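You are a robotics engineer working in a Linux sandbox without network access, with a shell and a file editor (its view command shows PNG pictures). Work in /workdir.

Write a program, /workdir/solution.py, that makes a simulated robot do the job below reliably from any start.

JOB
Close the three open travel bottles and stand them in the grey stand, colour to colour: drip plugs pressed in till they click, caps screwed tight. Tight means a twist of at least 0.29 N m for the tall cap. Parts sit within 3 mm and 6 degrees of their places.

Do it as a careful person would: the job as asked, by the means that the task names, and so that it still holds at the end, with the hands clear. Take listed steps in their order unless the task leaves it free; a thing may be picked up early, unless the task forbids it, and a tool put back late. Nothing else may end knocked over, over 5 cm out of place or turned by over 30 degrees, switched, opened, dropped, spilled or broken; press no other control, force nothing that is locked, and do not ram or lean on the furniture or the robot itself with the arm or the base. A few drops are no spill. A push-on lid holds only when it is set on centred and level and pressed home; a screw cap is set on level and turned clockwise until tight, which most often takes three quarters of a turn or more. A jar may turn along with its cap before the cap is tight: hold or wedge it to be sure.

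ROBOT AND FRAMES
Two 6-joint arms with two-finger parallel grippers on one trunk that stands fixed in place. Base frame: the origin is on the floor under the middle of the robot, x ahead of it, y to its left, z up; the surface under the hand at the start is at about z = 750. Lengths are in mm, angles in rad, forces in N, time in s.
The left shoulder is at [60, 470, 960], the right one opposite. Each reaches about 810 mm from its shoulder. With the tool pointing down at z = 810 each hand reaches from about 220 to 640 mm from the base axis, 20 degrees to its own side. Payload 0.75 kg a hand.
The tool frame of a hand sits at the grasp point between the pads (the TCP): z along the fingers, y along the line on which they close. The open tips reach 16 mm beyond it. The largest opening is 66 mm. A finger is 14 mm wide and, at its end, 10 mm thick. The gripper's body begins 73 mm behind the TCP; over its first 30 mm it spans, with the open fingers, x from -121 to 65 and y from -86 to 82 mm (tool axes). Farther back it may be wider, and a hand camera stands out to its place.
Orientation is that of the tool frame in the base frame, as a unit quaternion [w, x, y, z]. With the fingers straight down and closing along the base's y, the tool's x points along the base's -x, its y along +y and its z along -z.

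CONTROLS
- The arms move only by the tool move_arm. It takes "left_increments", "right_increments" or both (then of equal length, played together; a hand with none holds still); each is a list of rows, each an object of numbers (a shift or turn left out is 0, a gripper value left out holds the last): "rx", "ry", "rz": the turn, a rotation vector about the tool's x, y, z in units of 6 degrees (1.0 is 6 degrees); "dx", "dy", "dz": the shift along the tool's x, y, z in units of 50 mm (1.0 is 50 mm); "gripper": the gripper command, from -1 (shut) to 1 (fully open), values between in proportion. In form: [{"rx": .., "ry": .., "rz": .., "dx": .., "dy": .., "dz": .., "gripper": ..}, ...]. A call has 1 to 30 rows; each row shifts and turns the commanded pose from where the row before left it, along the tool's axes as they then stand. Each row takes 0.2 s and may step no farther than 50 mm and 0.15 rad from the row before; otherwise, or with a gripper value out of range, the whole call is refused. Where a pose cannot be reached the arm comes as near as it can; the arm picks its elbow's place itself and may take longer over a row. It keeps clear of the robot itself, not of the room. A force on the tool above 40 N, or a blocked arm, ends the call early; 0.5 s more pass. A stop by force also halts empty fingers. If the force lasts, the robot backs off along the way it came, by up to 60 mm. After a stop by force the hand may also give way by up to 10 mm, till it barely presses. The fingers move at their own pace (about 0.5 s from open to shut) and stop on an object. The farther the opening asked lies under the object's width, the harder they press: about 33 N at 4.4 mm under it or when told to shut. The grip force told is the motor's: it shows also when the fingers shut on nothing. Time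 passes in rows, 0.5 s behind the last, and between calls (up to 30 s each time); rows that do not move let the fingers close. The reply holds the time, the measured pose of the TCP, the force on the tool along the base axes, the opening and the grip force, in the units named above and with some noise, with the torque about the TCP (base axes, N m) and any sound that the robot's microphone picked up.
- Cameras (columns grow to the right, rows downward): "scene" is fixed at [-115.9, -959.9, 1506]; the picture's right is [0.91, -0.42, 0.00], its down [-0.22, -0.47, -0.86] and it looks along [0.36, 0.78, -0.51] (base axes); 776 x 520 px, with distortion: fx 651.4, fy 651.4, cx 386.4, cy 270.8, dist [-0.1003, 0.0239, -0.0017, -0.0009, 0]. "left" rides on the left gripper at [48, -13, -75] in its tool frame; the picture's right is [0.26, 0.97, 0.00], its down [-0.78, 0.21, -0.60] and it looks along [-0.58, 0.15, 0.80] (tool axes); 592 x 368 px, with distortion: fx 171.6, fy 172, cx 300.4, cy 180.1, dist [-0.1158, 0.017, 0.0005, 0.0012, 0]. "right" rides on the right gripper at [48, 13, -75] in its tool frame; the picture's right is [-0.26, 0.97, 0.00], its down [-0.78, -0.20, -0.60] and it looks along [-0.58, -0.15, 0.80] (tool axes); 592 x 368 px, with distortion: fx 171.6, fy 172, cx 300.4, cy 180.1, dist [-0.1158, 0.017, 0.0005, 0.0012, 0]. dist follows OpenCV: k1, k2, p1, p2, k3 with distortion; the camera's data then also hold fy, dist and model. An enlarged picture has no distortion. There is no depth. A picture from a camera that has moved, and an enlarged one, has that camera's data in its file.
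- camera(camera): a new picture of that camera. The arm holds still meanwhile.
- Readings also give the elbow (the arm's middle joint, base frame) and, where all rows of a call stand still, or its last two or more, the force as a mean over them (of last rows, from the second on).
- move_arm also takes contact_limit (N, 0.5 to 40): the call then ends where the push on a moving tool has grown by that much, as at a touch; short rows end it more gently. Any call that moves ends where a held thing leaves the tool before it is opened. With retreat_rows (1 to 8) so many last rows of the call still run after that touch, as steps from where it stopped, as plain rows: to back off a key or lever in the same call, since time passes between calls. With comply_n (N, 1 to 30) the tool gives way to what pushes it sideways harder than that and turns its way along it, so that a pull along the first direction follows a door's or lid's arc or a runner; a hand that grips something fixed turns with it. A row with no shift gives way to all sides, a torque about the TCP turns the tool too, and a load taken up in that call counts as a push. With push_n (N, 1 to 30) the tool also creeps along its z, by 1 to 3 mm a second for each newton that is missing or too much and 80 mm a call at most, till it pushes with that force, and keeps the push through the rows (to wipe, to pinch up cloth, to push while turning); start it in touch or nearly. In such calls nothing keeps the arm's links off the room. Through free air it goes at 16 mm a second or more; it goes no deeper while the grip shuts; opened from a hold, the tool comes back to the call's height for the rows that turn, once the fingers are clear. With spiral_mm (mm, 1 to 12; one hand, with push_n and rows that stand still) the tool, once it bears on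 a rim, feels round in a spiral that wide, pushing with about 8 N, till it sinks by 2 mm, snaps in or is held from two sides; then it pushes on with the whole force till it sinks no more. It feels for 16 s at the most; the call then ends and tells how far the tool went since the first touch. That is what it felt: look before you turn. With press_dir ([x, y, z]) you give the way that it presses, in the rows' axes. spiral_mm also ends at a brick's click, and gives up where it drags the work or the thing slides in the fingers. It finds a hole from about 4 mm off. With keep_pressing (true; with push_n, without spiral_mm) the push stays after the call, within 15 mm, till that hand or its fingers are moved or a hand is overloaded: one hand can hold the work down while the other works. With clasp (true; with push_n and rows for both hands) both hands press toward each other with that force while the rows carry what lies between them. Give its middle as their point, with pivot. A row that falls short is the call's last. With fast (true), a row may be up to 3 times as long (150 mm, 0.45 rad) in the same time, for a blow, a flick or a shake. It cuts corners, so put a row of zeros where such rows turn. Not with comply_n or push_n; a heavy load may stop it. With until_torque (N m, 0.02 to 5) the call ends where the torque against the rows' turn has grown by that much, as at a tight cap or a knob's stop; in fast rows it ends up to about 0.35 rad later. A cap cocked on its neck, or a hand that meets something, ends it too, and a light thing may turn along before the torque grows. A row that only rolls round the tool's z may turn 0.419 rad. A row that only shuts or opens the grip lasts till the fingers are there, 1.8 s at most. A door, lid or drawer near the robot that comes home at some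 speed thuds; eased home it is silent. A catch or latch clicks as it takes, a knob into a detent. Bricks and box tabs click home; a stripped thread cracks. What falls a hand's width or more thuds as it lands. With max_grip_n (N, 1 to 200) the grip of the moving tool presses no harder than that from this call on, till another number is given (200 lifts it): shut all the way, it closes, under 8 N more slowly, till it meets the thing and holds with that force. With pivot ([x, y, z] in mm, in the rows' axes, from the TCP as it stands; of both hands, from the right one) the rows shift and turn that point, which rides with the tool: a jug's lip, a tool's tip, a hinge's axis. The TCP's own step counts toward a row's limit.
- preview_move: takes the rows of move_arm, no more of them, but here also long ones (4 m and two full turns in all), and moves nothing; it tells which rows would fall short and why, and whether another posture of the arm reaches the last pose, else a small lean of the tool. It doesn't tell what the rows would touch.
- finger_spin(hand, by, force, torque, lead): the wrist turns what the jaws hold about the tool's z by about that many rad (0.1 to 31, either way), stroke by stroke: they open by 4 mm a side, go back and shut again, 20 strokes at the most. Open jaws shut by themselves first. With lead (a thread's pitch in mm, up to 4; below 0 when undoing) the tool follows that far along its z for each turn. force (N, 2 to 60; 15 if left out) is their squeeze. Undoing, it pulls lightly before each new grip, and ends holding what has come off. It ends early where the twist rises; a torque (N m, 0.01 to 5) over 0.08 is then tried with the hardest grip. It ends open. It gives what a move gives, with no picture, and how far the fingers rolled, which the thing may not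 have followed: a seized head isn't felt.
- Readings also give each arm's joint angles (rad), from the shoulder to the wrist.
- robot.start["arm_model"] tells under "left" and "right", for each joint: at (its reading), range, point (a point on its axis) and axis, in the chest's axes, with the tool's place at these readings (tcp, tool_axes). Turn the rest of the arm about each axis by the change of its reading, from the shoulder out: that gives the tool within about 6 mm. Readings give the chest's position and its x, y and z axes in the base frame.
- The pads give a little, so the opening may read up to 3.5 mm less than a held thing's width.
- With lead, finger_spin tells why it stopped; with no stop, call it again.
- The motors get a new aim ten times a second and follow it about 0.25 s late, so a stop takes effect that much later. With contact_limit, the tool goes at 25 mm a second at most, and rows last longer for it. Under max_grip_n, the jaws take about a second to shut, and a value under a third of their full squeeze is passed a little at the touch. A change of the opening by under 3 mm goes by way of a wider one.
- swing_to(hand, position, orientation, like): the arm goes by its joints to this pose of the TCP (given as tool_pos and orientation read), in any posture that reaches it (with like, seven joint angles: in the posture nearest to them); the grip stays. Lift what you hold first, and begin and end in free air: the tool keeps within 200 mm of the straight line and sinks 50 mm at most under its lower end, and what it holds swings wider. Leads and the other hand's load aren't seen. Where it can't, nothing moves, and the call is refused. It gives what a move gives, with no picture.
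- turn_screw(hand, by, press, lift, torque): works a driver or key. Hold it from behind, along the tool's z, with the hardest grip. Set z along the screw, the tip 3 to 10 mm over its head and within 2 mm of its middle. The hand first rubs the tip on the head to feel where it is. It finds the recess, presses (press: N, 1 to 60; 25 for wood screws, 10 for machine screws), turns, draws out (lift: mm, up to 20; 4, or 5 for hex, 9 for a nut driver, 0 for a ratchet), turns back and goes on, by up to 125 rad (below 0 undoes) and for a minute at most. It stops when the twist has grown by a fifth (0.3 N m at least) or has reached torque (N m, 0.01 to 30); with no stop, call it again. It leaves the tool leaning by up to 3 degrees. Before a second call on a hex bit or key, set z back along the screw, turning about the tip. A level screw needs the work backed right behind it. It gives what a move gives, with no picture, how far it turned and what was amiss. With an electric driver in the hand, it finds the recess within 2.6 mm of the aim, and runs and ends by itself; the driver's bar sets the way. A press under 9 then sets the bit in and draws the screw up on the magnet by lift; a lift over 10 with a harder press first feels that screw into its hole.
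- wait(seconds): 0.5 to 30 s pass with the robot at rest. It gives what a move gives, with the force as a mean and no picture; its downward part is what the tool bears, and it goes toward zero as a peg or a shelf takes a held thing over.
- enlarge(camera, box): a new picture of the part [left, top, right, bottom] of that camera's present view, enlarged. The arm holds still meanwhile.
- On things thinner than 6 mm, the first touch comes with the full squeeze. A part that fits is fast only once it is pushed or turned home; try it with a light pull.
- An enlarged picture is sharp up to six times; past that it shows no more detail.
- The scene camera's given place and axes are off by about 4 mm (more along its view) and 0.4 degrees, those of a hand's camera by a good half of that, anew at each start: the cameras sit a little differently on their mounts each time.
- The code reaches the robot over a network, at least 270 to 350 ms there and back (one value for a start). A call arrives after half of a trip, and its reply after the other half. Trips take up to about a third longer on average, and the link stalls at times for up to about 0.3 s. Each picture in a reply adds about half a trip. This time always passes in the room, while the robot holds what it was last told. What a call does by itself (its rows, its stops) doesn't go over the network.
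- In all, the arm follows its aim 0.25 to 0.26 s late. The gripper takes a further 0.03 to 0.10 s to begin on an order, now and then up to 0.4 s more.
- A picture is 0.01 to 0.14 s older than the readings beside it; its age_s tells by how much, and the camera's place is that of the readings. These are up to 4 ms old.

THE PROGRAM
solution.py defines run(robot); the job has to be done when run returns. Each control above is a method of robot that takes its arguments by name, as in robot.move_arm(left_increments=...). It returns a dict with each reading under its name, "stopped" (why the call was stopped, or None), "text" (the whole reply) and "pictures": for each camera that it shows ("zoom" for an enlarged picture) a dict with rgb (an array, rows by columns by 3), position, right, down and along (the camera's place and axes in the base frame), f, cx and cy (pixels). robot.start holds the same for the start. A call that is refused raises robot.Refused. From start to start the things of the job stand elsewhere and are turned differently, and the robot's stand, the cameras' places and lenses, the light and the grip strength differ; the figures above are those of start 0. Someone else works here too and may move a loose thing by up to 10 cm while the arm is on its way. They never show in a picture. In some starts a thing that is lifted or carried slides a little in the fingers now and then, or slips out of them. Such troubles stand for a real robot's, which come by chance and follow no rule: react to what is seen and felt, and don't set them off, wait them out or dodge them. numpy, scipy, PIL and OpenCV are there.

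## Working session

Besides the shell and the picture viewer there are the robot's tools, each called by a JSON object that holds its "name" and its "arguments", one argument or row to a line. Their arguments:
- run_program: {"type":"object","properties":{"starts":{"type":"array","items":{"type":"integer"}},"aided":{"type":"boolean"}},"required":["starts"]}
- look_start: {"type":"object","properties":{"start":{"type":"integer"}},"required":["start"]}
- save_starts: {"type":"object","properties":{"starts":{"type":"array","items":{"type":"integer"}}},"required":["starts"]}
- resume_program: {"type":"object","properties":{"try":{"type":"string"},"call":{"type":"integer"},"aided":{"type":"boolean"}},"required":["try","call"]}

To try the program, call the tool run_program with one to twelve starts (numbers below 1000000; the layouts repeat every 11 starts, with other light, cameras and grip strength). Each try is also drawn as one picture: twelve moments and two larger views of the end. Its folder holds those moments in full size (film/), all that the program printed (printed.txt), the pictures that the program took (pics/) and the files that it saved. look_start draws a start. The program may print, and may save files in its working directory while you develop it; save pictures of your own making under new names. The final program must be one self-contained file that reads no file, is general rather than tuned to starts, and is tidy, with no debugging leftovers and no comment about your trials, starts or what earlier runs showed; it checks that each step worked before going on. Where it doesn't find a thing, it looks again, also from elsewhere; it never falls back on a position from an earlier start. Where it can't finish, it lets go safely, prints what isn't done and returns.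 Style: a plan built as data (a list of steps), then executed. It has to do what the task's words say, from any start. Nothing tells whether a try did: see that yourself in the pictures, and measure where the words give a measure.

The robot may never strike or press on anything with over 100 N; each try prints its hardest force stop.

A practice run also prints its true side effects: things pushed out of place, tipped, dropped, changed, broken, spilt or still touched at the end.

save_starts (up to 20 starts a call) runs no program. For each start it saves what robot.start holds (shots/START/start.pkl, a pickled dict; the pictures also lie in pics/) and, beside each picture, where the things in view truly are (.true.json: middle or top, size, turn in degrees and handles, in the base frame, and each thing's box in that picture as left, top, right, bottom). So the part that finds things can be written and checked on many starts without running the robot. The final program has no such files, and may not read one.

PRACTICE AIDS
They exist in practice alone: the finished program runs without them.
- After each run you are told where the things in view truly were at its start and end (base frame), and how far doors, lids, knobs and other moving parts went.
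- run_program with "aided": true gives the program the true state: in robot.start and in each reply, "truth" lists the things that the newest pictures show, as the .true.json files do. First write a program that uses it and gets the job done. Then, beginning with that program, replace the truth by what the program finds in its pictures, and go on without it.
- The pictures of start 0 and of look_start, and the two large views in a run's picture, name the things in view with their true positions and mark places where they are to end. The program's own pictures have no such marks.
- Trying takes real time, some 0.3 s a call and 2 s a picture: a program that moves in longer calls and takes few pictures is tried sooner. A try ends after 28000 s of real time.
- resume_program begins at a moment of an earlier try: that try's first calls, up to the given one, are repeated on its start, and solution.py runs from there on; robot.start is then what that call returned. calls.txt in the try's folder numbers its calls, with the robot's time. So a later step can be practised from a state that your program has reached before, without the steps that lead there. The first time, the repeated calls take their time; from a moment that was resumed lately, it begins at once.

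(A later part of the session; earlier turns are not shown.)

```bash
cd /workdir/dev; cat p4_paths.py p5_eyes.py
```

```text
# ---------------------------------------------------------------- moving clear of things

def segment_distance(points, a, b):
    share = np.clip((points - a) @ (b - a) / ((b - a) @ (b - a)), 0, 1)
    return np.linalg.norm(points - a - share[:, None] * (b - a), axis=1)


def body_points(arm, joints, opening):
    """Points over the gripper and along the forearm."""
    elbow, wrist, tool = arm.true.links(joints)
    forearm = wrist + np.outer(np.linspace(0, 0.7, 5), elbow - wrist) - UP * 35
    return np.r_[carry(tool, Hand(arm.side, round(opening)).skin), forearm]


def gap_to_arm(points, arm, joints, opening):
    """The least distance of points from an arm in a posture."""
    elbow, wrist, tool = arm.true.links(joints)
    near = points[segment_distance(points, wrist, tool[:3, 3]) < 170]
    least = Hand(arm.side, round(opening)).distance(tool, near).min() if len(near) else 45.0
    return min(least, segment_distance(points, wrist, elbow).min() - 45,
               segment_distance(points, elbow, arm.true.shoulder).min() - 55)


def reach_for(arm, pose):
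    """Joints for a pose, drawn in toward the shoulder as far as the arm's length demands."""
    inward = -level(arm.heading_to(pose[:3, 3]))
    for back in range(0, 130, 10):
        joints = arm.true.solve(shifted(pose, inward * back), 0.35)
        if joints is not None:
            return joints
    return None


def steady(path, most=0.35):
    """Whether a path of joints is complete and without jumps."""
    return all(q is not None for q in path) and abs(np.diff(path, axis=0)).max() < most


def joint_leg(arm, start, end):
    count = int(max(abs(end - start).max() / 0.1,
                    norm(gap(arm.true.pose(start), arm.true.pose(end))[:3]) / 22)) + 1
    return [start + (end - start) * share for share in np.linspace(0, 1, count + 1)]


def straight_leg(arm, start, end):
    first, last = arm.true.pose(start), arm.true.pose(end)
    step = gap(first, last)
    count = int(max(norm(step[3:]) / 0.1, norm(step[:3]) / 22)) + 1
    leg = [start] + [arm.true.solve(blend(first, last, (k + 1) / count), 0.1) for k in range(count)]
    return leg if steady(leg) and abs(np.array(leg)[:, 4]).min() > 0.25 else None


class Mover:
    """Finds and follows ways for the arms through the room."""

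    def __init__(self, arms, room):
        self.arms, self.room = arms, room

    def other(self, arm):
        return self.arms[SIDES[1 - SIDES.index(arm.side)]]

    def clearance(self, arm, joints, opening, load=None, alone=False):
        """Room left around an arm and its load, which is a part posed in the tool's frame."""
        points = body_points(arm, joints, opening)
        if load is not None:
            points = np.r_[points, carry(arm.true.pose(joints), load.points())]
        least = self.room.clearance(points)
        if alone:
            return least
        other = self.other(arm)
        return min(least, gap_to_arm(points, other, other.joints, other.width) - 3)

    def route(self, arm, start, goal, opening, load=None, alone=False, lowest=0):
        """Legs of joints from one posture to another, as low as is safe, or None."""
        ends = [self.clearance(arm, q, opening, load, alone=alone) for q in (start, goal)]
        spots = [arm.true.pose(q)[:3, 3] for q in (start, goal)]
        most_tilt = load and max(load.moved(arm.true.pose(q)).tilt for q in (start, goal)) + 10 * DEG

        def safe(joints):
            pose = arm.true.pose(joints)
            need = min([14.0] + [end - 1 + 0.15 * norm(pose[:3, 3] - spot) for end, spot in zip(ends, spots)])
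            spills = load is not None and load.kind == "bottle" and load.moved(pose).tilt > most_tilt
            return not spills and self.clearance(arm, joints, opening, load, alone=alone) >= need

        def leg(a, b):
            for option in (straight_leg(arm, a, b), joint_leg(arm, a, b)):
                if option is not None and all(safe(q) for q in option[1:]):
                    return option
            return None

        def raised(joints, height):
            pose = arm.true.pose(joints)
            return joints if pose[2, 3] > height - 5 else reach_for(arm, shifted(pose, UP * (height - pose[2, 3])))

        heights = [(z, []) for z in (0, 870, 900, 930, 960, 1000, 1040)] + [(940, [arm.rest]), (1020, [arm.rest])]
        for detour in ([raised(start, z), *via, raised(goal, z)] for z, via in heights if z >= lowest):
            if any(q is None for q in detour):
                continue
            stops, legs = [start, *detour, goal], []
            for a, b in zip(stops, stops[1:]):
                if abs(a - b).max() > 1e-6:
                    legs.append(leg(a, b))
                    if legs[-1] is None:
                        break
            else:
                return legs
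        return None

    def travel(self, arm, goal, opening=None):
        width = arm.width if opening is None else max(opening, arm.width)
        for lowest in (0, 950, 1010):
            legs = self.route(arm, arm.joints, goal, width, arm.load, lowest=lowest)
            if legs is not None and all(arm.run_leg(leg) for leg in legs):
                break
        else:
            raise Setback(f"the {arm.side} arm has no clear way")
        if opening is not None and abs(opening - arm.width) > 3:
            arm.open(opening)

    def rest(self, arm):
        """Send an arm to its resting place, after the other one if that is in its way."""
        if abs(arm.joints - arm.rest).max() > 0.05:
            if self.route(arm, arm.joints, arm.rest, arm.width, arm.load) is None:
                self.travel(self.other(arm), self.other(arm).rest)
            self.travel(arm, arm.rest)


# ---------------------------------------------------------------- looking at the table

# Poses for seeing the stand: out and sideways from it, height, lean and roll (degrees).
STAND_VIEWS = ((0, 0, 1000, 0, 0), (20, 0, 930, 0, -60), (20, 0, 930, 0, 60), (-60, 100, 950, 0, 30),
               (-60, -100, 950, 0, -30), (-50, 0, 925, 40, 0), (-130, 0, 950, 65, 0),
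               (-110, -30, 925, 55, 25), (-30, 0, 950, 35, 155), (-60, 30, 960, 30, -150))
# Poses for seeing the table: out and aside from the stand's middle, height, lean and heading inward.
TABLE_VIEWS = ((-90, 190, 1090, 15, 0), (20, 260, 1020, 5, 25), (-60, 130, 1000, 22, -15), (90, 200, 1060, -8, 60))


class Eyes:
    """Calibrates the cameras on the stand and finds the parts."""

    def __init__(self, robot, arms):
        self.robot, self.arms = robot, arms
        self.scene = View(robot.start["pictures"]["scene"])
        self.scene_fix, self.scene_aimed = np.eye(4), False
        self.room = self.mover = None

    def from_scene(self, points=None, margin=0.0):
        view = take_picture(self.robot, "scene", self.scene, points, margin)
        view.pose = self.scene_fix @ view.told
        return view

    # the stand

    def find_stand(self):
        """Spot the stand from the hands' resting places or else from farther in."""
        ahead = np.array([420.0, 0.0, STAND_Z])
        for inward in (0, 200, 330):
            for arm in self.arms.values():
                spot = arm.told.pose(arm.rest)[:3, 3]
                spot[1] -= np.sign(spot[1]) * inward
                arm.swing(arm.solve(frame(hand_axes(arm.heading_to(spot)), spot)))
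            for look in (lambda: self.from_scene([ahead], 260), *(arm.look for arm in self.arms.values())):
                view = look()
                stand, score = spot_stand(view, ahead, 260)
                if score > 0.4:
                    stand = settle_stand(view, stand)
                    self.room = Room(stand)
                    self.mover = Mover(self.arms, self.room)
                    return
        raise Setback("the stand is not in sight")

    def holes(self):
        return [self.room.stand.hole(colour) for colour in COLOURS]

    def calibrate(self, arm):
        """Tie an arm's readings and its camera to the stand and to its own fingers."""
        stand = self.room.stand
        self.mover.rest(self.mover.other(arm))
        arm.sightings, shifts = [], []
        arm.open(36)
        for out, aside, height, lean, roll in STAND_VIEWS:
            radius = min(arm.distance_to(stand.centre) + out, 530 + 200 * np.sin(lean * DEG))
            heading = arm.heading_to(stand.centre) + aside / radius
            spot = np.r_[(arm.true.shoulder + level(heading) * radius)[:2], height]
            joints = arm.true.solve(frame(hand_axes(heading, lean * DEG, roll * DEG * arm.true.sign), spot))
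            if joints is None or self.mover.clearance(arm, joints, FULL_OPENING) < 5:
                continue
            self.mover.travel(arm, joints)
            if arm.width < 50:
                view = arm.look(carry(arm.pose, [[0, -28, TIP_Z], [0, 28, TIP_Z], [0, 0, -15]]), 8)
                view.pose = view.tool @ arm.told_mount
                shifts += [shift for shift in [fit_fingers(view, arm.width)] if shift is not None]
                if len(shifts) == 2:
                    arm.open(FULL_OPENING)
            if arm.sight_stand(arm.look(self.holes(), 32 if arm.sightings else 60), stand):
                arm.calibrate(np.mean(shifts, 0) if shifts else None)
        arm.open(FULL_OPENING)
        if len(arm.sightings) < 5:
            raise Setback(f"the {arm.side} hand's camera does not make out the stand")

    def aim_scene(self):
        stand = self.room.stand
        view = self.from_scene(self.holes(), 60)
        seen, score = spot_stand(view, stand.centre, 60)
        if score > 0.4:
            start = stand_as_seen(stand, settle_stand(view, seen)) @ view.pose
            pose, _, share = fit_to_stand(view, stand, start, [4] * 3 + [0.005] * 3)
            if share > 0.6:
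                self.scene_fix, self.scene_aimed = pose @ inverse(view.told), True
                self.scene.pose = self.scene_fix @ self.scene.told

    # finding parts

    def covers(self, view, arm, part=None):
        """Outlines of the fingers, and of whatever else is known to lie in front of a part."""
        solids, others = [], list(self.room.parts.values())
        if arm is not None:
            fingers = finger_solids(arm.width) + finger_solids(arm.width, FINGER_ROOT)
            solids += [carry(view.tool, finger) for finger in fingers]
            others += [arm.load.moved(view.tool)] if arm.load else []
        for other in others if part else ():
            toward, offset = colour_middle(part) - view.eye, colour_middle(other) - view.eye
            if other.key != part.key and norm(offset) < norm(toward) and angle_between(offset, toward) < 0.7:
                solids += opaque_solids(other)
        return [hull_of(view, solid) for solid in solids]

    def take_posts(self, which):
        """Bring both hands to a pair of places from which they overlook the table."""
        out, aside, height, lean, heading = TABLE_VIEWS[which % len(TABLE_VIEWS)]
        for arm, way in zip(self.arms.values(), (1, -1)):
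            spot = self.room.stand.centre * [1, 1, 0] + [out, way * aside, height]
            joints = reach_for(arm, frame(hand_axes(-way * heading * DEG, lean * DEG), spot))
            if joints is not None and self.mover.route(arm, arm.joints, joints, FULL_OPENING) is not None:
                self.mover.travel(arm, joints, FULL_OPENING)

    def all_cameras(self, point, margin):
        """Enlarged pictures of a point from every camera that faces it."""
        sights = []
        for arm in self.arms.values():
            arm.lens.pose = arm.pose @ arm.mount
            if arm.lens.shows(arm.lens.project(point), 4):
                view = arm.look(point, margin)
                sights.append(Sight(view, self.covers(view, arm), 1.5))
        if self.scene.shows(self.scene.project(point), 4):
            sights.append(Sight(self.from_scene(point, margin), [], 3.5))
        return sights

    def overview(self):
        corners = [self.room.stand.centre + [x, y, -20] for x in (-130, 270) for y in (-380, 380)]
        views = [(arm.look(), arm) for arm in self.arms.values()] + [(self.from_scene(corners, 20), None)]
        return [(Sight(view, self.covers(view, arm)), arm) for view, arm in views]

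    def search(self, wanted):
        """Look for parts, given by kind and colour, from post after post till all are found."""
        room, wanted, unsure = self.room, set(wanted), []
        for key in wanted:
            room.parts.pop(key, None)
        begun, room.surveyed = room.surveyed, room.surveyed and all(kind != "bottle" for kind, _ in wanted)
        for post in range(len(TABLE_VIEWS) + 1):
            self.take_posts(post)
            if not self.scene_aimed:
                self.aim_scene()
            overview = [sight for sight, _ in self.overview()]
            for colour in COLOURS:
                kinds = [kind for kind, its_colour in wanted if its_colour == colour]
                found = self.search_table(colour, kinds, overview, post > 0)
                found += [self.search_seat(kind, colour) for kind in kinds
                          if begun and kind not in [part.kind for part, _ in found]]
                for part, sights in filter(None, found):
                    if not self.adopt(part, sights):
                        unsure.append(part.key)
            wanted -= set(room.parts)
            if not wanted:
                break
        room.surveyed = True
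        for key in unsure:
            self.look_at_end(room.parts[key])

    def search_table(self, colour, kinds, overview, also_fallen):
        """The best match for each kind among the patches of a colour, with its pictures."""
        best = {}
        groups = ((804, [k for k in kinds if k == "bottle"]),
                  (765, [k for k in kinds if k != "bottle" or also_fallen]))
        for height, group in groups:
            shape = "bottle" if height > 785 else "cap"
            for spot in colour_spots(overview, shape, colour, self.room.stand, height)[:7] if group else []:
                sure = [part for score, part, _ in best.values() if score > 0.75]
                if set(group) <= {part.kind for part in sure}:
                    break
                if any(p.colour == colour and p.distance(spot[None])[0] < 3
                       for p in [*self.room.parts.values(), *sure]):
                    continue
                sights = self.all_cameras(spot, 32)
                if len(sights) > 1:
                    part, score = recognise(group, colour, spot, self.room.level_at(spot), sights)
                    if score > max(0.55, best.get(part.kind, (0,))[0]):
                        best[part.kind] = (score, part, sights)
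        return [(part, sights) for _, part, sights in best.values()]

    def search_seat(self, kind, colour):
        """A part that is in or on its place, with its pictures, or None."""
        seat = self.room.seat(kind, colour)
        sights = self.all_cameras(colour_middle(seat), 36)
        for rise in (0, 8, 18) if len(sights) > 1 else ():
            part = fit_part(seat.shifted(UP * rise), sights, [4, 4, 4, 0.2, 0.2, 0.1], (6, 4, 2.5, 1.5, 1))
            if agreement(sights) > 0.6:
                return part, sights
        return None

    def adopt(self, part, sights):
        """Note a part that was found; tells whether it is clear which way round it lies."""
        verdicts = {top_looks_closed(sight, part) for sight in sights} - {None} if part.kind == "cap" else {True}
        if verdicts == {False}:
            part = part.turned_over()
        if self.room.is_loose(part) and self.room.is_flat(part.middle, 18):
            floor = self.room.level_at(part.middle)
            if part.points()[:, 2].min() < floor + 3:
                part = (part.stood_up() if part.tilt < 8 * DEG else part).set_on(floor)
        self.room.note(part)
        return len(verdicts) == 1 or part.tilt < 40 * DEG

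    def look_at_end(self, cap):
        """Go and see which end of a lying cap is the open one."""
        for off, end, swing, arm in itertools.product((0, 20, -20, 35, -35), (0, 180), (0, 35, -35), self.arms.values()):
            toward = bearing(cap.axis) + (end + off) * DEG
            axes = hand_axes(toward + swing * DEG, 28 * DEG)
            eye = cap.middle + 180 * unit(UP - level(toward))
            joints = arm.true.solve(frame(axes, eye - axes @ arm.mount[:3, 3]), 0.35)
            if joints is None or self.mover.clearance(arm, joints, FULL_OPENING, alone=True) < 12:
                continue
            self.mover.rest(self.mover.other(arm))
            self.mover.travel(arm, joints, FULL_OPENING)
            seen, sight = self.fit_from(arm, cap)
            verdict = seen and top_looks_closed(sight, seen)
            if verdict is not None:
                return self.room.note(seen if verdict else seen.turned_over())

    def review(self):
        """Search again for the loose parts that are no longer where they were."""
        overview, gone = self.overview(), []
        for part in filter(self.room.is_loose, self.room.parts.values()):
            verdicts = {Sight(s.view, self.covers(s.view, arm, part)).shows(part) for s, arm in overview}
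            if verdicts - {None} == {False}:
                gone.append(part.key)
        if gone:
            self.search(gone)

    # close looks

    def fit_from(self, arm, part, reach=9, sway=0.05, depth=1.5):
        """A part as a hand's camera shows it now (None if it is not there), and the picture."""
        view = arm.look(part.points(), 6 + reach)
        sight = Sight(view, self.covers(view, arm, part))
        closed = self.room.is_closed(part.colour) and not self.room.is_loose(part)
        sway = 0.01 if part.kind == "bottle" else sway
        fits = []
        for guess in (part, slid_into_place(part, [sight], reach)):
            fitted = fit_part(guess, [sight], [4, 4, depth, sway, sway, 0.15], closed=closed)
            fits.append((sight.share, fitted))
            if sight.share > 0.85:
                break
        sight.share, fitted = max(fits, key=lambda fit: fit[0])
        return fitted if sight.share > 0.5 and sight.shows(fitted) is not False else None, sight

    def confirm(self, arm, part, *leeway):
        seen, _ = self.fit_from(arm, part, *leeway)
        if seen is None:
            self.room.forget(part)
            raise Setback(f"{part} is not where it was")
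        self.room.note(seen)
        return seen

    def check_load(self, arm):
        """See how the held part sits in the fingers."""
        view = arm.look(arm.carried.points(), 8)
        sight, axes = Sight(view, self.covers(view, arm)), view.tool[:3, :3]
        pads = frame(np.eye(3), PADS)
        fits = []
        for slide, tip in ((0, 0), (6, 0), (0, 15), (0, -15), (12, 0), (0, 30), (0, -30)):
            guess = arm.load.moved(view.tool @ pads @ frame(rot_y(tip * DEG), np.zeros(3)) @ inverse(pads))
            fitted = fit_part(guess.shifted(-UP * slide), [sight], [2.5, 0.6, 2.5, 0.01, 0.08, 0.01], basis=axes)
            fits.append((sight.share - 0.02 * len(fits), fitted))
            if sight.share > 0.8:
                break
        share, fitted = max(fits, key=lambda fit: fit[0])
        if share > 0.5:
            arm.load = fitted.moved(inverse(view.tool))

    def is_lifted(self, arm, bottle):
        """Whether a bottle has come up with the plug that the hand holds."""
        view = arm.look(bottle.points(), 15)
        sight, shares = Sight(view, self.covers(view, arm, bottle)), []
        for rise in (0, 8, 12, 16):
            fit_part(bottle.shifted(UP * rise), [sight], [1.5, 1.5, 1.5, 0.02, 0.02, 0.01], closed=True)
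            shares.append(sight.share)
        return max(shares[1:]) > max(shares[0], 0.4) + 0.15

    def plain_share(self, arm, tool, points):
        """How many of the points the camera of a loaded hand would see from a pose."""
        view = copy.copy(arm.lens)
        view.tool, view.pose = tool, tool @ arm.mount
        covers = self.covers(view, arm) + [hull_of(view, solid) for solid in opaque_solids(arm.load.moved(tool))]
        return uncovered(view, view.project(points), covers).mean()

    def find_seat(self, arm, kind, colour):
        """The place for the held part, as the hand's camera shows what it is to sit in or on."""
        room = self.room
        if kind == "bottle":
            view = arm.look(self.holes(), 28)
            pose, _, share = fit_to_stand(view, room.stand, view.pose, [3, 3, 0.3, 1e-4, 1e-4, 0.02])
            if share > 0.15:
                room.stand = moved_stand(room.stand, view.pose @ inverse(pose))
            return room.seat(kind, colour)
        below = room.seat("bottle" if kind == "plug" else "plug", colour)
        from_above = unit(carry(arm.pose, arm.mount[:3, 3]) - colour_middle(below))[2] > 0.65
        below = self.confirm(arm, below, 4, 0.01, 0.2 if from_above else 3)
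        return Part(kind, colour, upright(np.r_[below.middle[:2], HOLE_FLOOR_Z + SEAT_HEIGHT[kind]]))
```

```bash
cd /workdir/dev; cat p6_grips.py p7_handling.py
```

```text
# ---------------------------------------------------------------- choosing grips

LEAST_GAP = 4.0
LIFT = {"bottle": 42.0, "plug": 34.0, "cap": 42.0}
SLANTS = {"bottle": (0, 15, 30, 45, 55, 64, 72), "plug": (0, 15, 30, 42, 52, 62, 72, 81, 90, 105, 117, 135, 155),
          "cap": (0, 15, 30, 45, 60, 75, 90, 110, 135, 160)}
STROKE_STEP = 15 * DEG


@dataclass(eq=False)
class Grip:
    """A hold on a part: the tool's slant to the part's axis and its pose in the part's frame."""
    slant: float
    pose: np.ndarray
    opening: float
    width: float

    def on(self, part, turn):
        """The tool's pose when this grip is taken from a side, counted from the lower side."""
        axes = rot_z(bearing(part.axis)) @ rot_y(part.tilt) if part.tilt > 0.2 else turn_onto(UP, part.axis)
        return frame(axes @ rot_z(turn), part.foot) @ self.pose


def grip_at(height, bite, slant, opening, width, flipped=False):
    axes = hand_axes(0, slant, np.pi * flipped)
    return Grip(slant, frame(axes, UP * height - axes @ [TIP_X, 0, TIP_Z - bite]), opening, width)


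@lru_cache(None)
def grips_for(kind):
    """A plug is pinched by its nozzle, clear of the flange, or else across the flange."""
    grips = []
    for degrees, flipped in list(itertools.product(SLANTS[kind], (False, True))):
        slant = degrees * DEG
        if kind == "bottle":
            measures = (56, 8 + 5 * np.sin(slant), slant, 52, 34)
        elif kind == "cap":
            measures = (21, 8, slant, 46, 27.6)
        elif degrees <= 90:
            bite = 4 if degrees < 60 else 3
            height = 10.7 + bite * np.cos(slant) + 7.3 * np.sin(slant) + 0.24 * max(0, degrees - 78)
            measures = (height, bite, slant, 28, 11.4)
        else:
            measures = (8.8, 5, slant, 38, 21)
        if degrees or not flipped:
            grips.append(grip_at(*measures, flipped))
    return grips


HOLDING_GRIPS = (grip_at(42, 13, 74 * DEG, 50, 34), grip_at(38, 13, 68 * DEG, 50, 34))
TURNING_GRIPS = tuple(grip_at(23, 7, slant * DEG, 44, 27.6) for slant in (0, 10, 20, 30, 40))


def backed_off(tool, part):
    """The pose from which the open fingers close in on a part, and to which they return."""
    depth = TIP_Z - carry(inverse(tool), part.points())[:, 2].min()
    return shifted(tool, UP * 8 - tool[:3, 2] * (depth + 12))


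def aligned(tool, part, target):
    """The tool's pose that takes a part along to a target's place and axis with the least turn."""
    turn = turn_onto(part.axis, target.axis)
    return frame(turn @ tool[:3, :3], target.middle + turn @ (tool[:3, 3] - part.middle))


def strain(path):
    """How awkward postures are: a stretched elbow, a straight wrist, a hand rolled far."""
    _, _, elbow, swivel, wrist, roll = abs(np.array(path)).T
    return (2 * max(0, 0.9 - elbow.min()) + 4 * max(0, 0.45 - wrist.min())
            + 0.2 * swivel.max() ** 2 + 0.07 * roll.max() ** 2)


@dataclass(eq=False)
class Reach:
    """One arm's grip on a part in one pose, the pose above it, and the loose parts in its way."""
    arm: Arm
    grip: Grip
    part: Part
    tool: np.ndarray
    above: np.ndarray
    cost: float
    points: np.ndarray = None
    blockers: tuple = ()


@dataclass(eq=False)
class Move:
    """Two reaches that belong together: both ends of a carry, or the holding and the turning hand."""
    first: Reach
    second: Reach
    cost: float
    sweep: float = 0.0

    @property
    def blockers(self):
        return self.first.blockers + self.second.blockers


@lru_cache(None)
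def hands_gap(side, holding, turning, steps):
    """The room between the two hands on one bottle, with one turned by so many steps from the other."""
    other = SIDES[1 - SIDES.index(side)]
    tool = frame(rot_z(steps * STROKE_STEP), UP * (SEAT_HEIGHT["cap"] - THREAD_DEPTH)) @ turning.pose
    return Hand(side, 36).distance(holding.pose, carry(tool, Hand(other, turning.opening).skin)).min()


class Planner:
    """Works out which arm takes a part by which grip, and where a part can be put down meanwhile."""

    BLOCKER_COST, STOPOVER_COST, FAILURE_COST = 5.0, 2.0, 0.3

    def __init__(self, mover):
        self.mover, self.arms, self.room = mover, mover.arms, mover.room
        self.failures = Counter()

    def reach(self, arm, grip, part, turn, lift=0.0):
        """A reach, not yet checked for room, if the arm can close in, back off and lift."""
        tool = grip.on(part, turn)
        if tool[2, 2] > (-0.2 if self.room.is_loose(part) else 0.05) or abs(tool[2, 1]) > 0.45:
            return None
        path, poses = [], [shifted(tool, UP * lift)] * (lift > 0) + [backed_off(tool, part), tool]
        for pose in poses:
            path.append(arm.true.solve(pose, 0.3))
            if path[-1] is None:
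                return None
        wrist = np.array(path)[:, 4]
        if abs(np.diff(path, axis=0)).max() > 0.9 or (wrist.min() < 0.13 and wrist.max() > -0.13):
            return None
        return Reach(arm, grip, part, tool, poses[0], strain(path) + 2 * tool[2, 1] ** 2
                     + self.FAILURE_COST * self.failures[arm, grip, part.key])

    def has_room(self, reach, poses):
        """Add what the things around cost to a reach; the fingertips may all but touch the table."""
        skin = Hand(reach.arm.side, reach.grip.opening).skin
        reach.points = np.concatenate([carry(pose, skin) for pose in poses])
        tips = np.tile(skin[:, 2] > TIP_Z - 10, len(poses))
        if self.room.fixed_clearance(reach.points + np.outer(tips, UP * 5)) < LEAST_GAP:
            return False
        gaps = self.room.gaps(reach.points + np.outer(tips, UP * 3))
        reach.blockers = tuple(part for part, space in gaps.items() if space < LEAST_GAP)
        reach.cost += self.BLOCKER_COST * len(reach.blockers) + sum(
            (12 - space) / 8 for space in gaps.values() if LEAST_GAP <= space < 12)
        return all(map(self.room.is_loose, reach.blockers))

    def reaches(self, part, grips=None):
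        """The best reach for a part in its pose, for each arm and grip that has one."""
        best = {}
        for key in itertools.product(self.arms.values(), grips or grips_for(part.kind)):
            found = [self.reach(*key, part, turn, LIFT[part.kind]) for turn in np.arange(24) * STROKE_STEP]
            for reach in sorted(filter(None, found), key=lambda reach: reach.cost):
                if key in best and reach.cost >= best[key].cost:
                    break
                back = backed_off(reach.tool, part)
                poses = [reach.above, reach.tool, blend(reach.tool, back, 0.5), back]
                if self.has_room(reach, poses) and (key not in best or reach.cost < best[key].cost):
                    best[key] = reach
        return best

    def link(self, here, there):
        """The cheapest move with one grip for both ends and a way between them, or None."""
        moves = [Move(here[key], there[key], here[key].cost + there[key].cost + (key[1].slant / 1.1) ** 2)
                 for key in here if key in there]
        for move in sorted(moves, key=lambda move: move.cost)[:8]:
            arm, load = move.first.arm, move.first.part.moved(inverse(move.first.tool))
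            ends = [arm.solve(reach.above) for reach in (move.first, move.second)]
            if move.blockers or self.mover.route(arm, *ends, move.first.grip.width, load, alone=True) is not None:
                return move
        return None

    def free_spots(self, part, keep_clear=np.zeros((0, 3))):
        """Level spots away from other things, handy for the arms and not far from the part."""
        room, rated = self.room, []
        low = keep_clear[keep_clear[:, 2] < BOARD_Z + part.length + 25]
        for along, sideways in itertools.product(range(-260, 261, 20), range(-190, 131, 20)):
            spot = room.stand.centre + rot_z(room.stand.heading) @ [along, sideways, 0]
            spot[2] = room.level_at(spot)
            space = min([90] + [norm((other.middle - spot)[:2]) for other in room.parts.values()])
            if (space > 55 and spot[0] > 300 and room.is_flat(spot, 24)
                    and room.fixed_clearance(spot + circle(12) * 30 + UP * 12) > 5
                    and not (np.linalg.norm((low - spot)[:, :2], axis=1) < 34).any()):
                stretch = min(arm.distance_to(spot) for arm in self.arms.values())
                rated.append((norm(spot - part.middle) / 400 + max(0, stretch - 480) / 50 - space / 60, spot))
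        spots = []
        for _, spot in sorted(rated, key=lambda pair: pair[0]):
            if all(norm(spot - other) > 70 for other in spots):
                spots.append(spot)
        return spots

    def stopovers(self, part, spots):
        """Poses in which a part could be left on free spots: standing, or lying with its top toward an arm."""
        for spot in spots[:5] if part.kind != "plug" or part.tilt < 100 * DEG else ():
            yield resting(*part.key, spot, spot[2])
        for turn, spot in itertools.product((180, 130, 230, 80, 280), spots[:3]) if part.tilt > 45 * DEG else ():
            heading = min(self.arms.values(), key=lambda arm: arm.distance_to(spot)).heading_to(spot)
            yield resting(*part.key, spot, spot[2], LYING_TILT[part.kind], heading + turn * DEG)

    def toward_seat(self, part):
        """The move that takes a part to its seat, or to a spot from which that is easier."""
        with self.room.without(part):
            here = self.reaches(part)
            there = self.reaches(self.room.seat(*part.key), [g for g in grips_for(part.kind) if g.slant < 1.6])
            best = self.link(here, there)
            least = best.cost if best else np.inf
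            for stop in self.stopovers(part, self.free_spots(part)) if least > 4 else ():
                via = self.reaches(stop)
                first = self.link(here, via)
                second = first and self.link(via, there)
                if second and first.cost + second.cost + self.STOPOVER_COST < least:
                    best, least = first, first.cost + second.cost + self.STOPOVER_COST
                    if second.cost < 3 and first.second.cost < 1.5:
                        break
        if best is None:
            raise Setback(f"no grip brings {part} to its place")
        return best

    def regrip(self, part):
        """The easiest reach from above for a part where it is."""
        with self.room.without(part):
            found = self.reaches(part, [grip for grip in grips_for(part.kind) if grip.slant < 1]).values()
        if not any(not reach.blockers for reach in found):
            raise Setback(f"no grip reaches {part}")
        return min((reach for reach in found if not reach.blockers), key=lambda reach: reach.cost + reach.grip.slant)

    def aside(self, part, keep_clear):
        """A move that takes a part out of the way of the points."""
        with self.room.without(part):
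            here, moves = self.reaches(part), []
            for stop in self.stopovers(part, self.free_spots(part, keep_clear)):
                moves += filter(None, [self.link(here, self.reaches(stop))])
                if len(moves) > 2:
                    break
        if not moves:
            raise Setback(f"{part} is in the way and cannot be moved")
        return min(moves, key=lambda move: move.cost)

    def around(self, arm, grip, part):
        """The reaches with room for a grip on a standing part, by their number of steps round it."""
        with self.room.without(part):
            found = {k: self.reach(arm, grip, part, k * STROKE_STEP) for k in range(24)}
            return {k: reach for k, reach in found.items()
                    if reach and self.has_room(reach, [reach.above, blend(reach.above, reach.tool, 0.5), reach.tool])}

    def screwing(self, bottle, cap):
        """One hand's hold on the bottle and the other's clockwise stroke on the cap."""
        moves = []
        for holder in self.arms.values():
            worker = self.mover.other(holder)
            holds = [item for grip in HOLDING_GRIPS for item in self.around(holder, grip, bottle.stood_up()).items()]
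            for turns in (self.around(worker, grip, cap.stood_up()) for grip in TURNING_GRIPS):
                for (side, hold), start in itertools.product(holds, turns):
                    stroke, space = [], 18.0
                    while len(stroke) < 7 and (start - len(stroke)) % 24 in turns:
                        turn = turns[(start - len(stroke)) % 24]
                        space = min(space, hands_gap(holder.side, hold.grip, turn.grip, (start - len(stroke) - side) % 24))
                        stroke.append(turn)
                        if len(stroke) > 2 and space > 7:
                            sweep = (len(stroke) - 1) * STROKE_STEP
                            cost = hold.cost + max(t.cost for t in stroke) + turn.grip.slant * 2 + 2 / sweep - space / 7
                            moves.append((Move(hold, stroke[0], cost, sweep), stroke[:]))
        for move, stroke in sorted(moves, key=lambda pair: pair[0].cost):
            holder, worker = move.first.arm, move.second.arm
            path, held = [worker.solve(turn.tool) for turn in stroke], holder.solve(move.first.tool)
            if steady(path, 0.6) and all(gap_to_arm(body_points(worker, q, 44), holder, held, 36) > 6 for q in path):
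                return move
        raise Setback(f"the two hands find no room together at {bottle}")


# ---------------------------------------------------------------- handling the parts

SEARCH_OFFSETS = [np.zeros(3)] * 3 + list(circle(6)[[0, 2, 4, 1, 3, 5]] * 1.2)
PRESS_FORCES = (6, 10, 14, 18, 23, 28)
THREAD_PITCH = 3.0
TIGHT_TWIST, FIRM_TWIST, WRIST_DRAG = 0.40, 0.34, 0.07


class Handler:
    """Picks parts up, puts them in their places, presses and turns them."""

    def __init__(self, eyes):
        self.eyes, self.room, self.mover = eyes, eyes.room, eyes.mover
        self.planner = Planner(self.mover)

    @contextmanager
    def trying(self, *reaches):
        """Count a setback against these grips, so that the next attempt leans toward others."""
        try:
            yield
        except Exception:
            self.planner.failures.update((reach.arm, reach.grip, reach.part.key) for reach in reaches)
            raise

    # taking and letting go

    def close_in(self, reach):
        """Shut the fingers on a part, guided by a look from before it and another from around it."""
        arm, part, tool = reach.arm, reach.part, reach.tool
        self.mover.travel(arm, arm.solve(backed_off(tool, part)), reach.grip.opening)
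        seen = self.eyes.confirm(arm, part)
        if norm(seen.middle - part.middle) > 8 or angle_between(seen.axis, part.axis) > 20 * DEG:
            raise Setback(f"{part} has been moved")
        part, tool = seen, aligned(tool, part, seen)
        arm.retreat = backed_off(tool, part)
        if norm(gap(arm.pose, arm.retreat)[:3]) > 4:
            arm.go(arm.retreat, 60)
        arm.go(blend(tool, arm.retreat, 0.2), 60)
        seen = self.eyes.confirm(arm, part, 3, 0.02)
        if norm(seen.middle - part.middle) > 5:
            raise Setback(f"{part} has been moved")
        part, tool = seen, aligned(tool, part, seen)
        arm.inch(blend(tool, backed_off(tool, part), 0.09), PADS)
        arm.inch(tool, PADS, 0)
        self.grasp(arm, reach.grip, part)
        return part

    def grasp(self, arm, grip, part):
        arm.shut()
        if abs(arm.width - grip.width) > 2.5:
            raise Setback(f"the fingers did not close on {part}")

    def pick(self, reach):
        arm = reach.arm
        self.mover.rest(self.mover.other(arm))
        part = self.close_in(reach)
        held = part.moved(inverse(arm.pose))
        square = frame(turn_onto(held.axis, held.axis * [1, 0, 1]) @ held.pose[:3, :3], held.foot * [1, 0, 1])
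        arm.load, arm.origin = replace(held, pose=square), replace(reach, part=part, tool=arm.pose)
        self.room.forget(part)

    def lift(self, arm):
        arm.go(shifted(arm.pose, UP * LIFT[arm.load.kind]), 70)
        arm.retreat = None
        self.check_hold(arm)

    def check_hold(self, arm):
        if not arm.holds_load():
            raise Setback(f"{arm.load} has slipped out of the fingers")

    def let_go(self, arm):
        """Open the fingers, draw them back, and tell where their load was left."""
        left = arm.load and arm.carried
        arm.relax()
        arm.open(arm.opening)
        if left:
            arm.load, arm.retreat = None, backed_off(arm.pose, left)
            self.room.note(left)
        if arm.retreat is not None:
            back, arm.retreat = arm.retreat, None
            arm.go(back, 60)
        return left

    def bring_to(self, arm, pose):
        self.mover.travel(arm, arm.solve(pose))
        self.check_hold(arm)
        self.eyes.check_load(arm)

    def put_down(self, reach):
        arm = reach.arm
        self.bring_to(arm, reach.above)
        tool = aligned(reach.tool, arm.load.moved(reach.tool), reach.part)
        arm.go(shifted(tool, UP * 6), 60)
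        arm.go(shifted(tool, -UP * 1.5), 20, 0)
        return self.eyes.confirm(arm, self.let_go(arm), 6, 0.1)

    def make_room(self, plan, depth=0):
        """Plan a move, setting aside the loose parts that are in its way."""
        for _ in range(4):
            move = plan()
            if not move.blockers:
                return move
            if depth > 1:
                break
            key, keep_clear = move.blockers[0].key, np.r_[move.first.points, move.second.points]
            self.carry_out(self.make_room(lambda: self.planner.aside(self.room.parts[key], keep_clear), depth + 1))
        raise Setback("other parts stay in the way")

    def carry_out(self, move):
        """Take a part along a move; on the table it is let go, in its seat it stays held."""
        with self.trying(move.first):
            self.pick(move.first)
            self.lift(move.first.arm)
            (self.put_down if self.room.is_loose(move.second.part) else self.insert)(move.second)

    def bring(self, kind, colour):
        """Take a part to its seat, with stops on the table if need be; gives the arm, still holding it."""
        for _ in range(4):
            move = self.make_room(lambda: self.planner.toward_seat(self.room.parts[kind, colour]))
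            self.carry_out(move)
            if move.first.arm.load:
                return move.first.arm
        raise Setback(f"the {colour} {kind} does not get to its place")

    # fitting

    def lookout(self, reach):
        """A pose above a seat from which the camera sees the neck past the fingers and the load."""
        arm, seat = reach.arm, reach.part
        if seat.kind == "bottle":
            return reach.above
        mouth = seat.foot + UP * SEAT_DEPTH[seat.kind]

        def merit(pose):
            sightline = unit(carry(pose, arm.mount[:3, 3]) - mouth)
            return (self.eyes.plain_share(arm, pose, mouth + circle(24) * 14) + 0.5 * sightline[2]
                    - norm(gap(pose, reach.above)[:3]) / 150)

        above = arm.solve(reach.above)
        poses = [shifted(reach.above, way * far) for far in (0, 18, 30, 42) for way in circle(12 if far else 1)]
        for pose in sorted(poses, key=merit, reverse=True):
            joints = arm.true.solve(pose, 0.2)
            if steady([above, joints], 0.5) and self.mover.clearance(arm, joints, arm.width, arm.load) > 8:
                return pose
        return reach.above

    def line_up(self, arm, tool):
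        """Come down to just above a seat's rim in small steps, till the load's foot is over its middle."""
        rim, foot = shifted(tool, UP * SEAT_DEPTH[arm.load.kind]), arm.load.foot
        for _ in range(3):
            arm.go(shifted(rim, UP * 25), 80)
            arm.go(shifted(rim, UP * 14), 40)
            for height in (10, 6.5, 3):
                arm.inch(shifted(rim, UP * height), foot)
            if norm((arm.carried.foot - carry(tool, foot))[:2]) < 0.6:
                break

    def sink(self, arm, tool):
        """Lower the load step by step till something bears it."""
        arm.heard = ""
        for height in np.arange(SEAT_DEPTH[arm.load.kind] - 1.5, -9, -4.5):
            arm.inch(shifted(tool, UP * height), arm.load.foot, 0)
            if arm.carried.rise > height + 4 or arm.carried.rise < -4.5:
                break

    def insert(self, reach):
        arm, kind = reach.arm, reach.part.kind
        for offset in SEARCH_OFFSETS:
            self.bring_to(arm, self.lookout(reach))
            seat = self.eyes.find_seat(arm, *reach.part.key)
            tool = aligned(reach.tool, arm.load.moved(reach.tool), seat.shifted(offset))
            self.line_up(arm, tool)
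            self.check_hold(arm)
            arm.retreat = backed_off(tool, seat)
            self.sink(arm, tool)
            if kind == "plug" and arm.carried.rise > -4.5:
                self.press(arm)
            if arm.heard_click() or abs(arm.carried.rise) < 4.5:
                return
            arm.go(shifted(tool, UP * (SEAT_DEPTH[kind] + 9)), 40)
            if kind == "plug" and self.eyes.is_lifted(arm, self.room.seat("bottle", seat.colour)):
                return self.sink(arm, tool)
            arm.go(shifted(tool, UP * LIFT[kind]), 60)
            arm.retreat = None
        raise Setback(f"{arm.load} keeps catching on the rim")

    def press(self, arm):
        """Push the held plug down harder and harder till it clicks, but only lightly on the rim."""
        joints = arm.solve(shifted(arm.pose, -UP * 1.5))
        for force in PRESS_FORCES:
            on_rim = arm.carried.rise > SEAT_DEPTH["plug"] - 1.5
            if arm.heard_click() or arm.carried.rise < -4.5 or (on_rim and force > 10):
                break
            arm.follow([joints] * 2, 0, force)

    def press_again(self, plug):
        """Take hold of a plug that is already in the neck and press it; gives the arm, still holding it."""
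        reach = self.planner.regrip(plug)
        with self.trying(reach):
            self.pick(reach)
        arm = reach.arm
        arm.heard = ""
        if arm.carried.tilt > 3 * DEG:
            arm.go(aligned(arm.pose, arm.carried, self.room.seat(*plug.key).shifted(UP * arm.carried.rise)), 20, 0)
        self.press(arm)
        return arm

    # screwing

    def screw(self, move):
        """Turn the cap stroke by stroke till both hands feel it tight."""
        holder, worker = move.first.arm, move.second.arm
        self.mover.rest(worker)
        self.close_in(move.first)
        cap = self.close_in(move.second)
        start = aligned(move.second.tool, move.second.part, cap.stood_up())
        holder.read(worker.reply)
        slack, turned, firm = holder.moment[2], 0.0, 0.0

        def joints(angle, total):
            drop = np.clip(cap.rise + THREAD_DEPTH, 0, THREAD_PITCH * total / (2 * np.pi))
            spin = frame(rot_z(-angle), cap.middle - UP * drop) @ frame(np.eye(3), -cap.middle)
            return worker.solve(spin @ start)

        twist = 0.0
        while turned < 5 * np.pi:
            angle = 0.0
            while angle < move.sweep - 0.01:
                step = min(move.sweep - angle, (7.5 if twist > 0.1 else 15) * DEG)
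                worker.follow([joints(angle + share, turned + share) for share in (step / 2, step)], 0, 3)
                holder.read(worker.reply)
                angle, turned = angle + step, turned + step
                twist = min(worker.moment[2] - WRIST_DRAG, slack - holder.moment[2] + WRIST_DRAG * 2)
                firm += step * (twist > FIRM_TWIST)
                if twist > TIGHT_TWIST or firm > 45 * DEG:
                    return turned
            worker.relax()
            worker.open(worker.opening)
            backs = np.linspace(angle, 0, round(angle / (7.5 * DEG)) + 1)[1:]
            worker.follow([joints(back, turned) for back in backs])
            regrip = worker.true.pose(joints(0, turned))
            if norm(gap(worker.pose, regrip)[:3]) > 1.2:
                worker.inch(regrip, PADS)
            self.grasp(worker, move.second.grip, cap)
        raise Setback(f"{cap} does not get tight")
```

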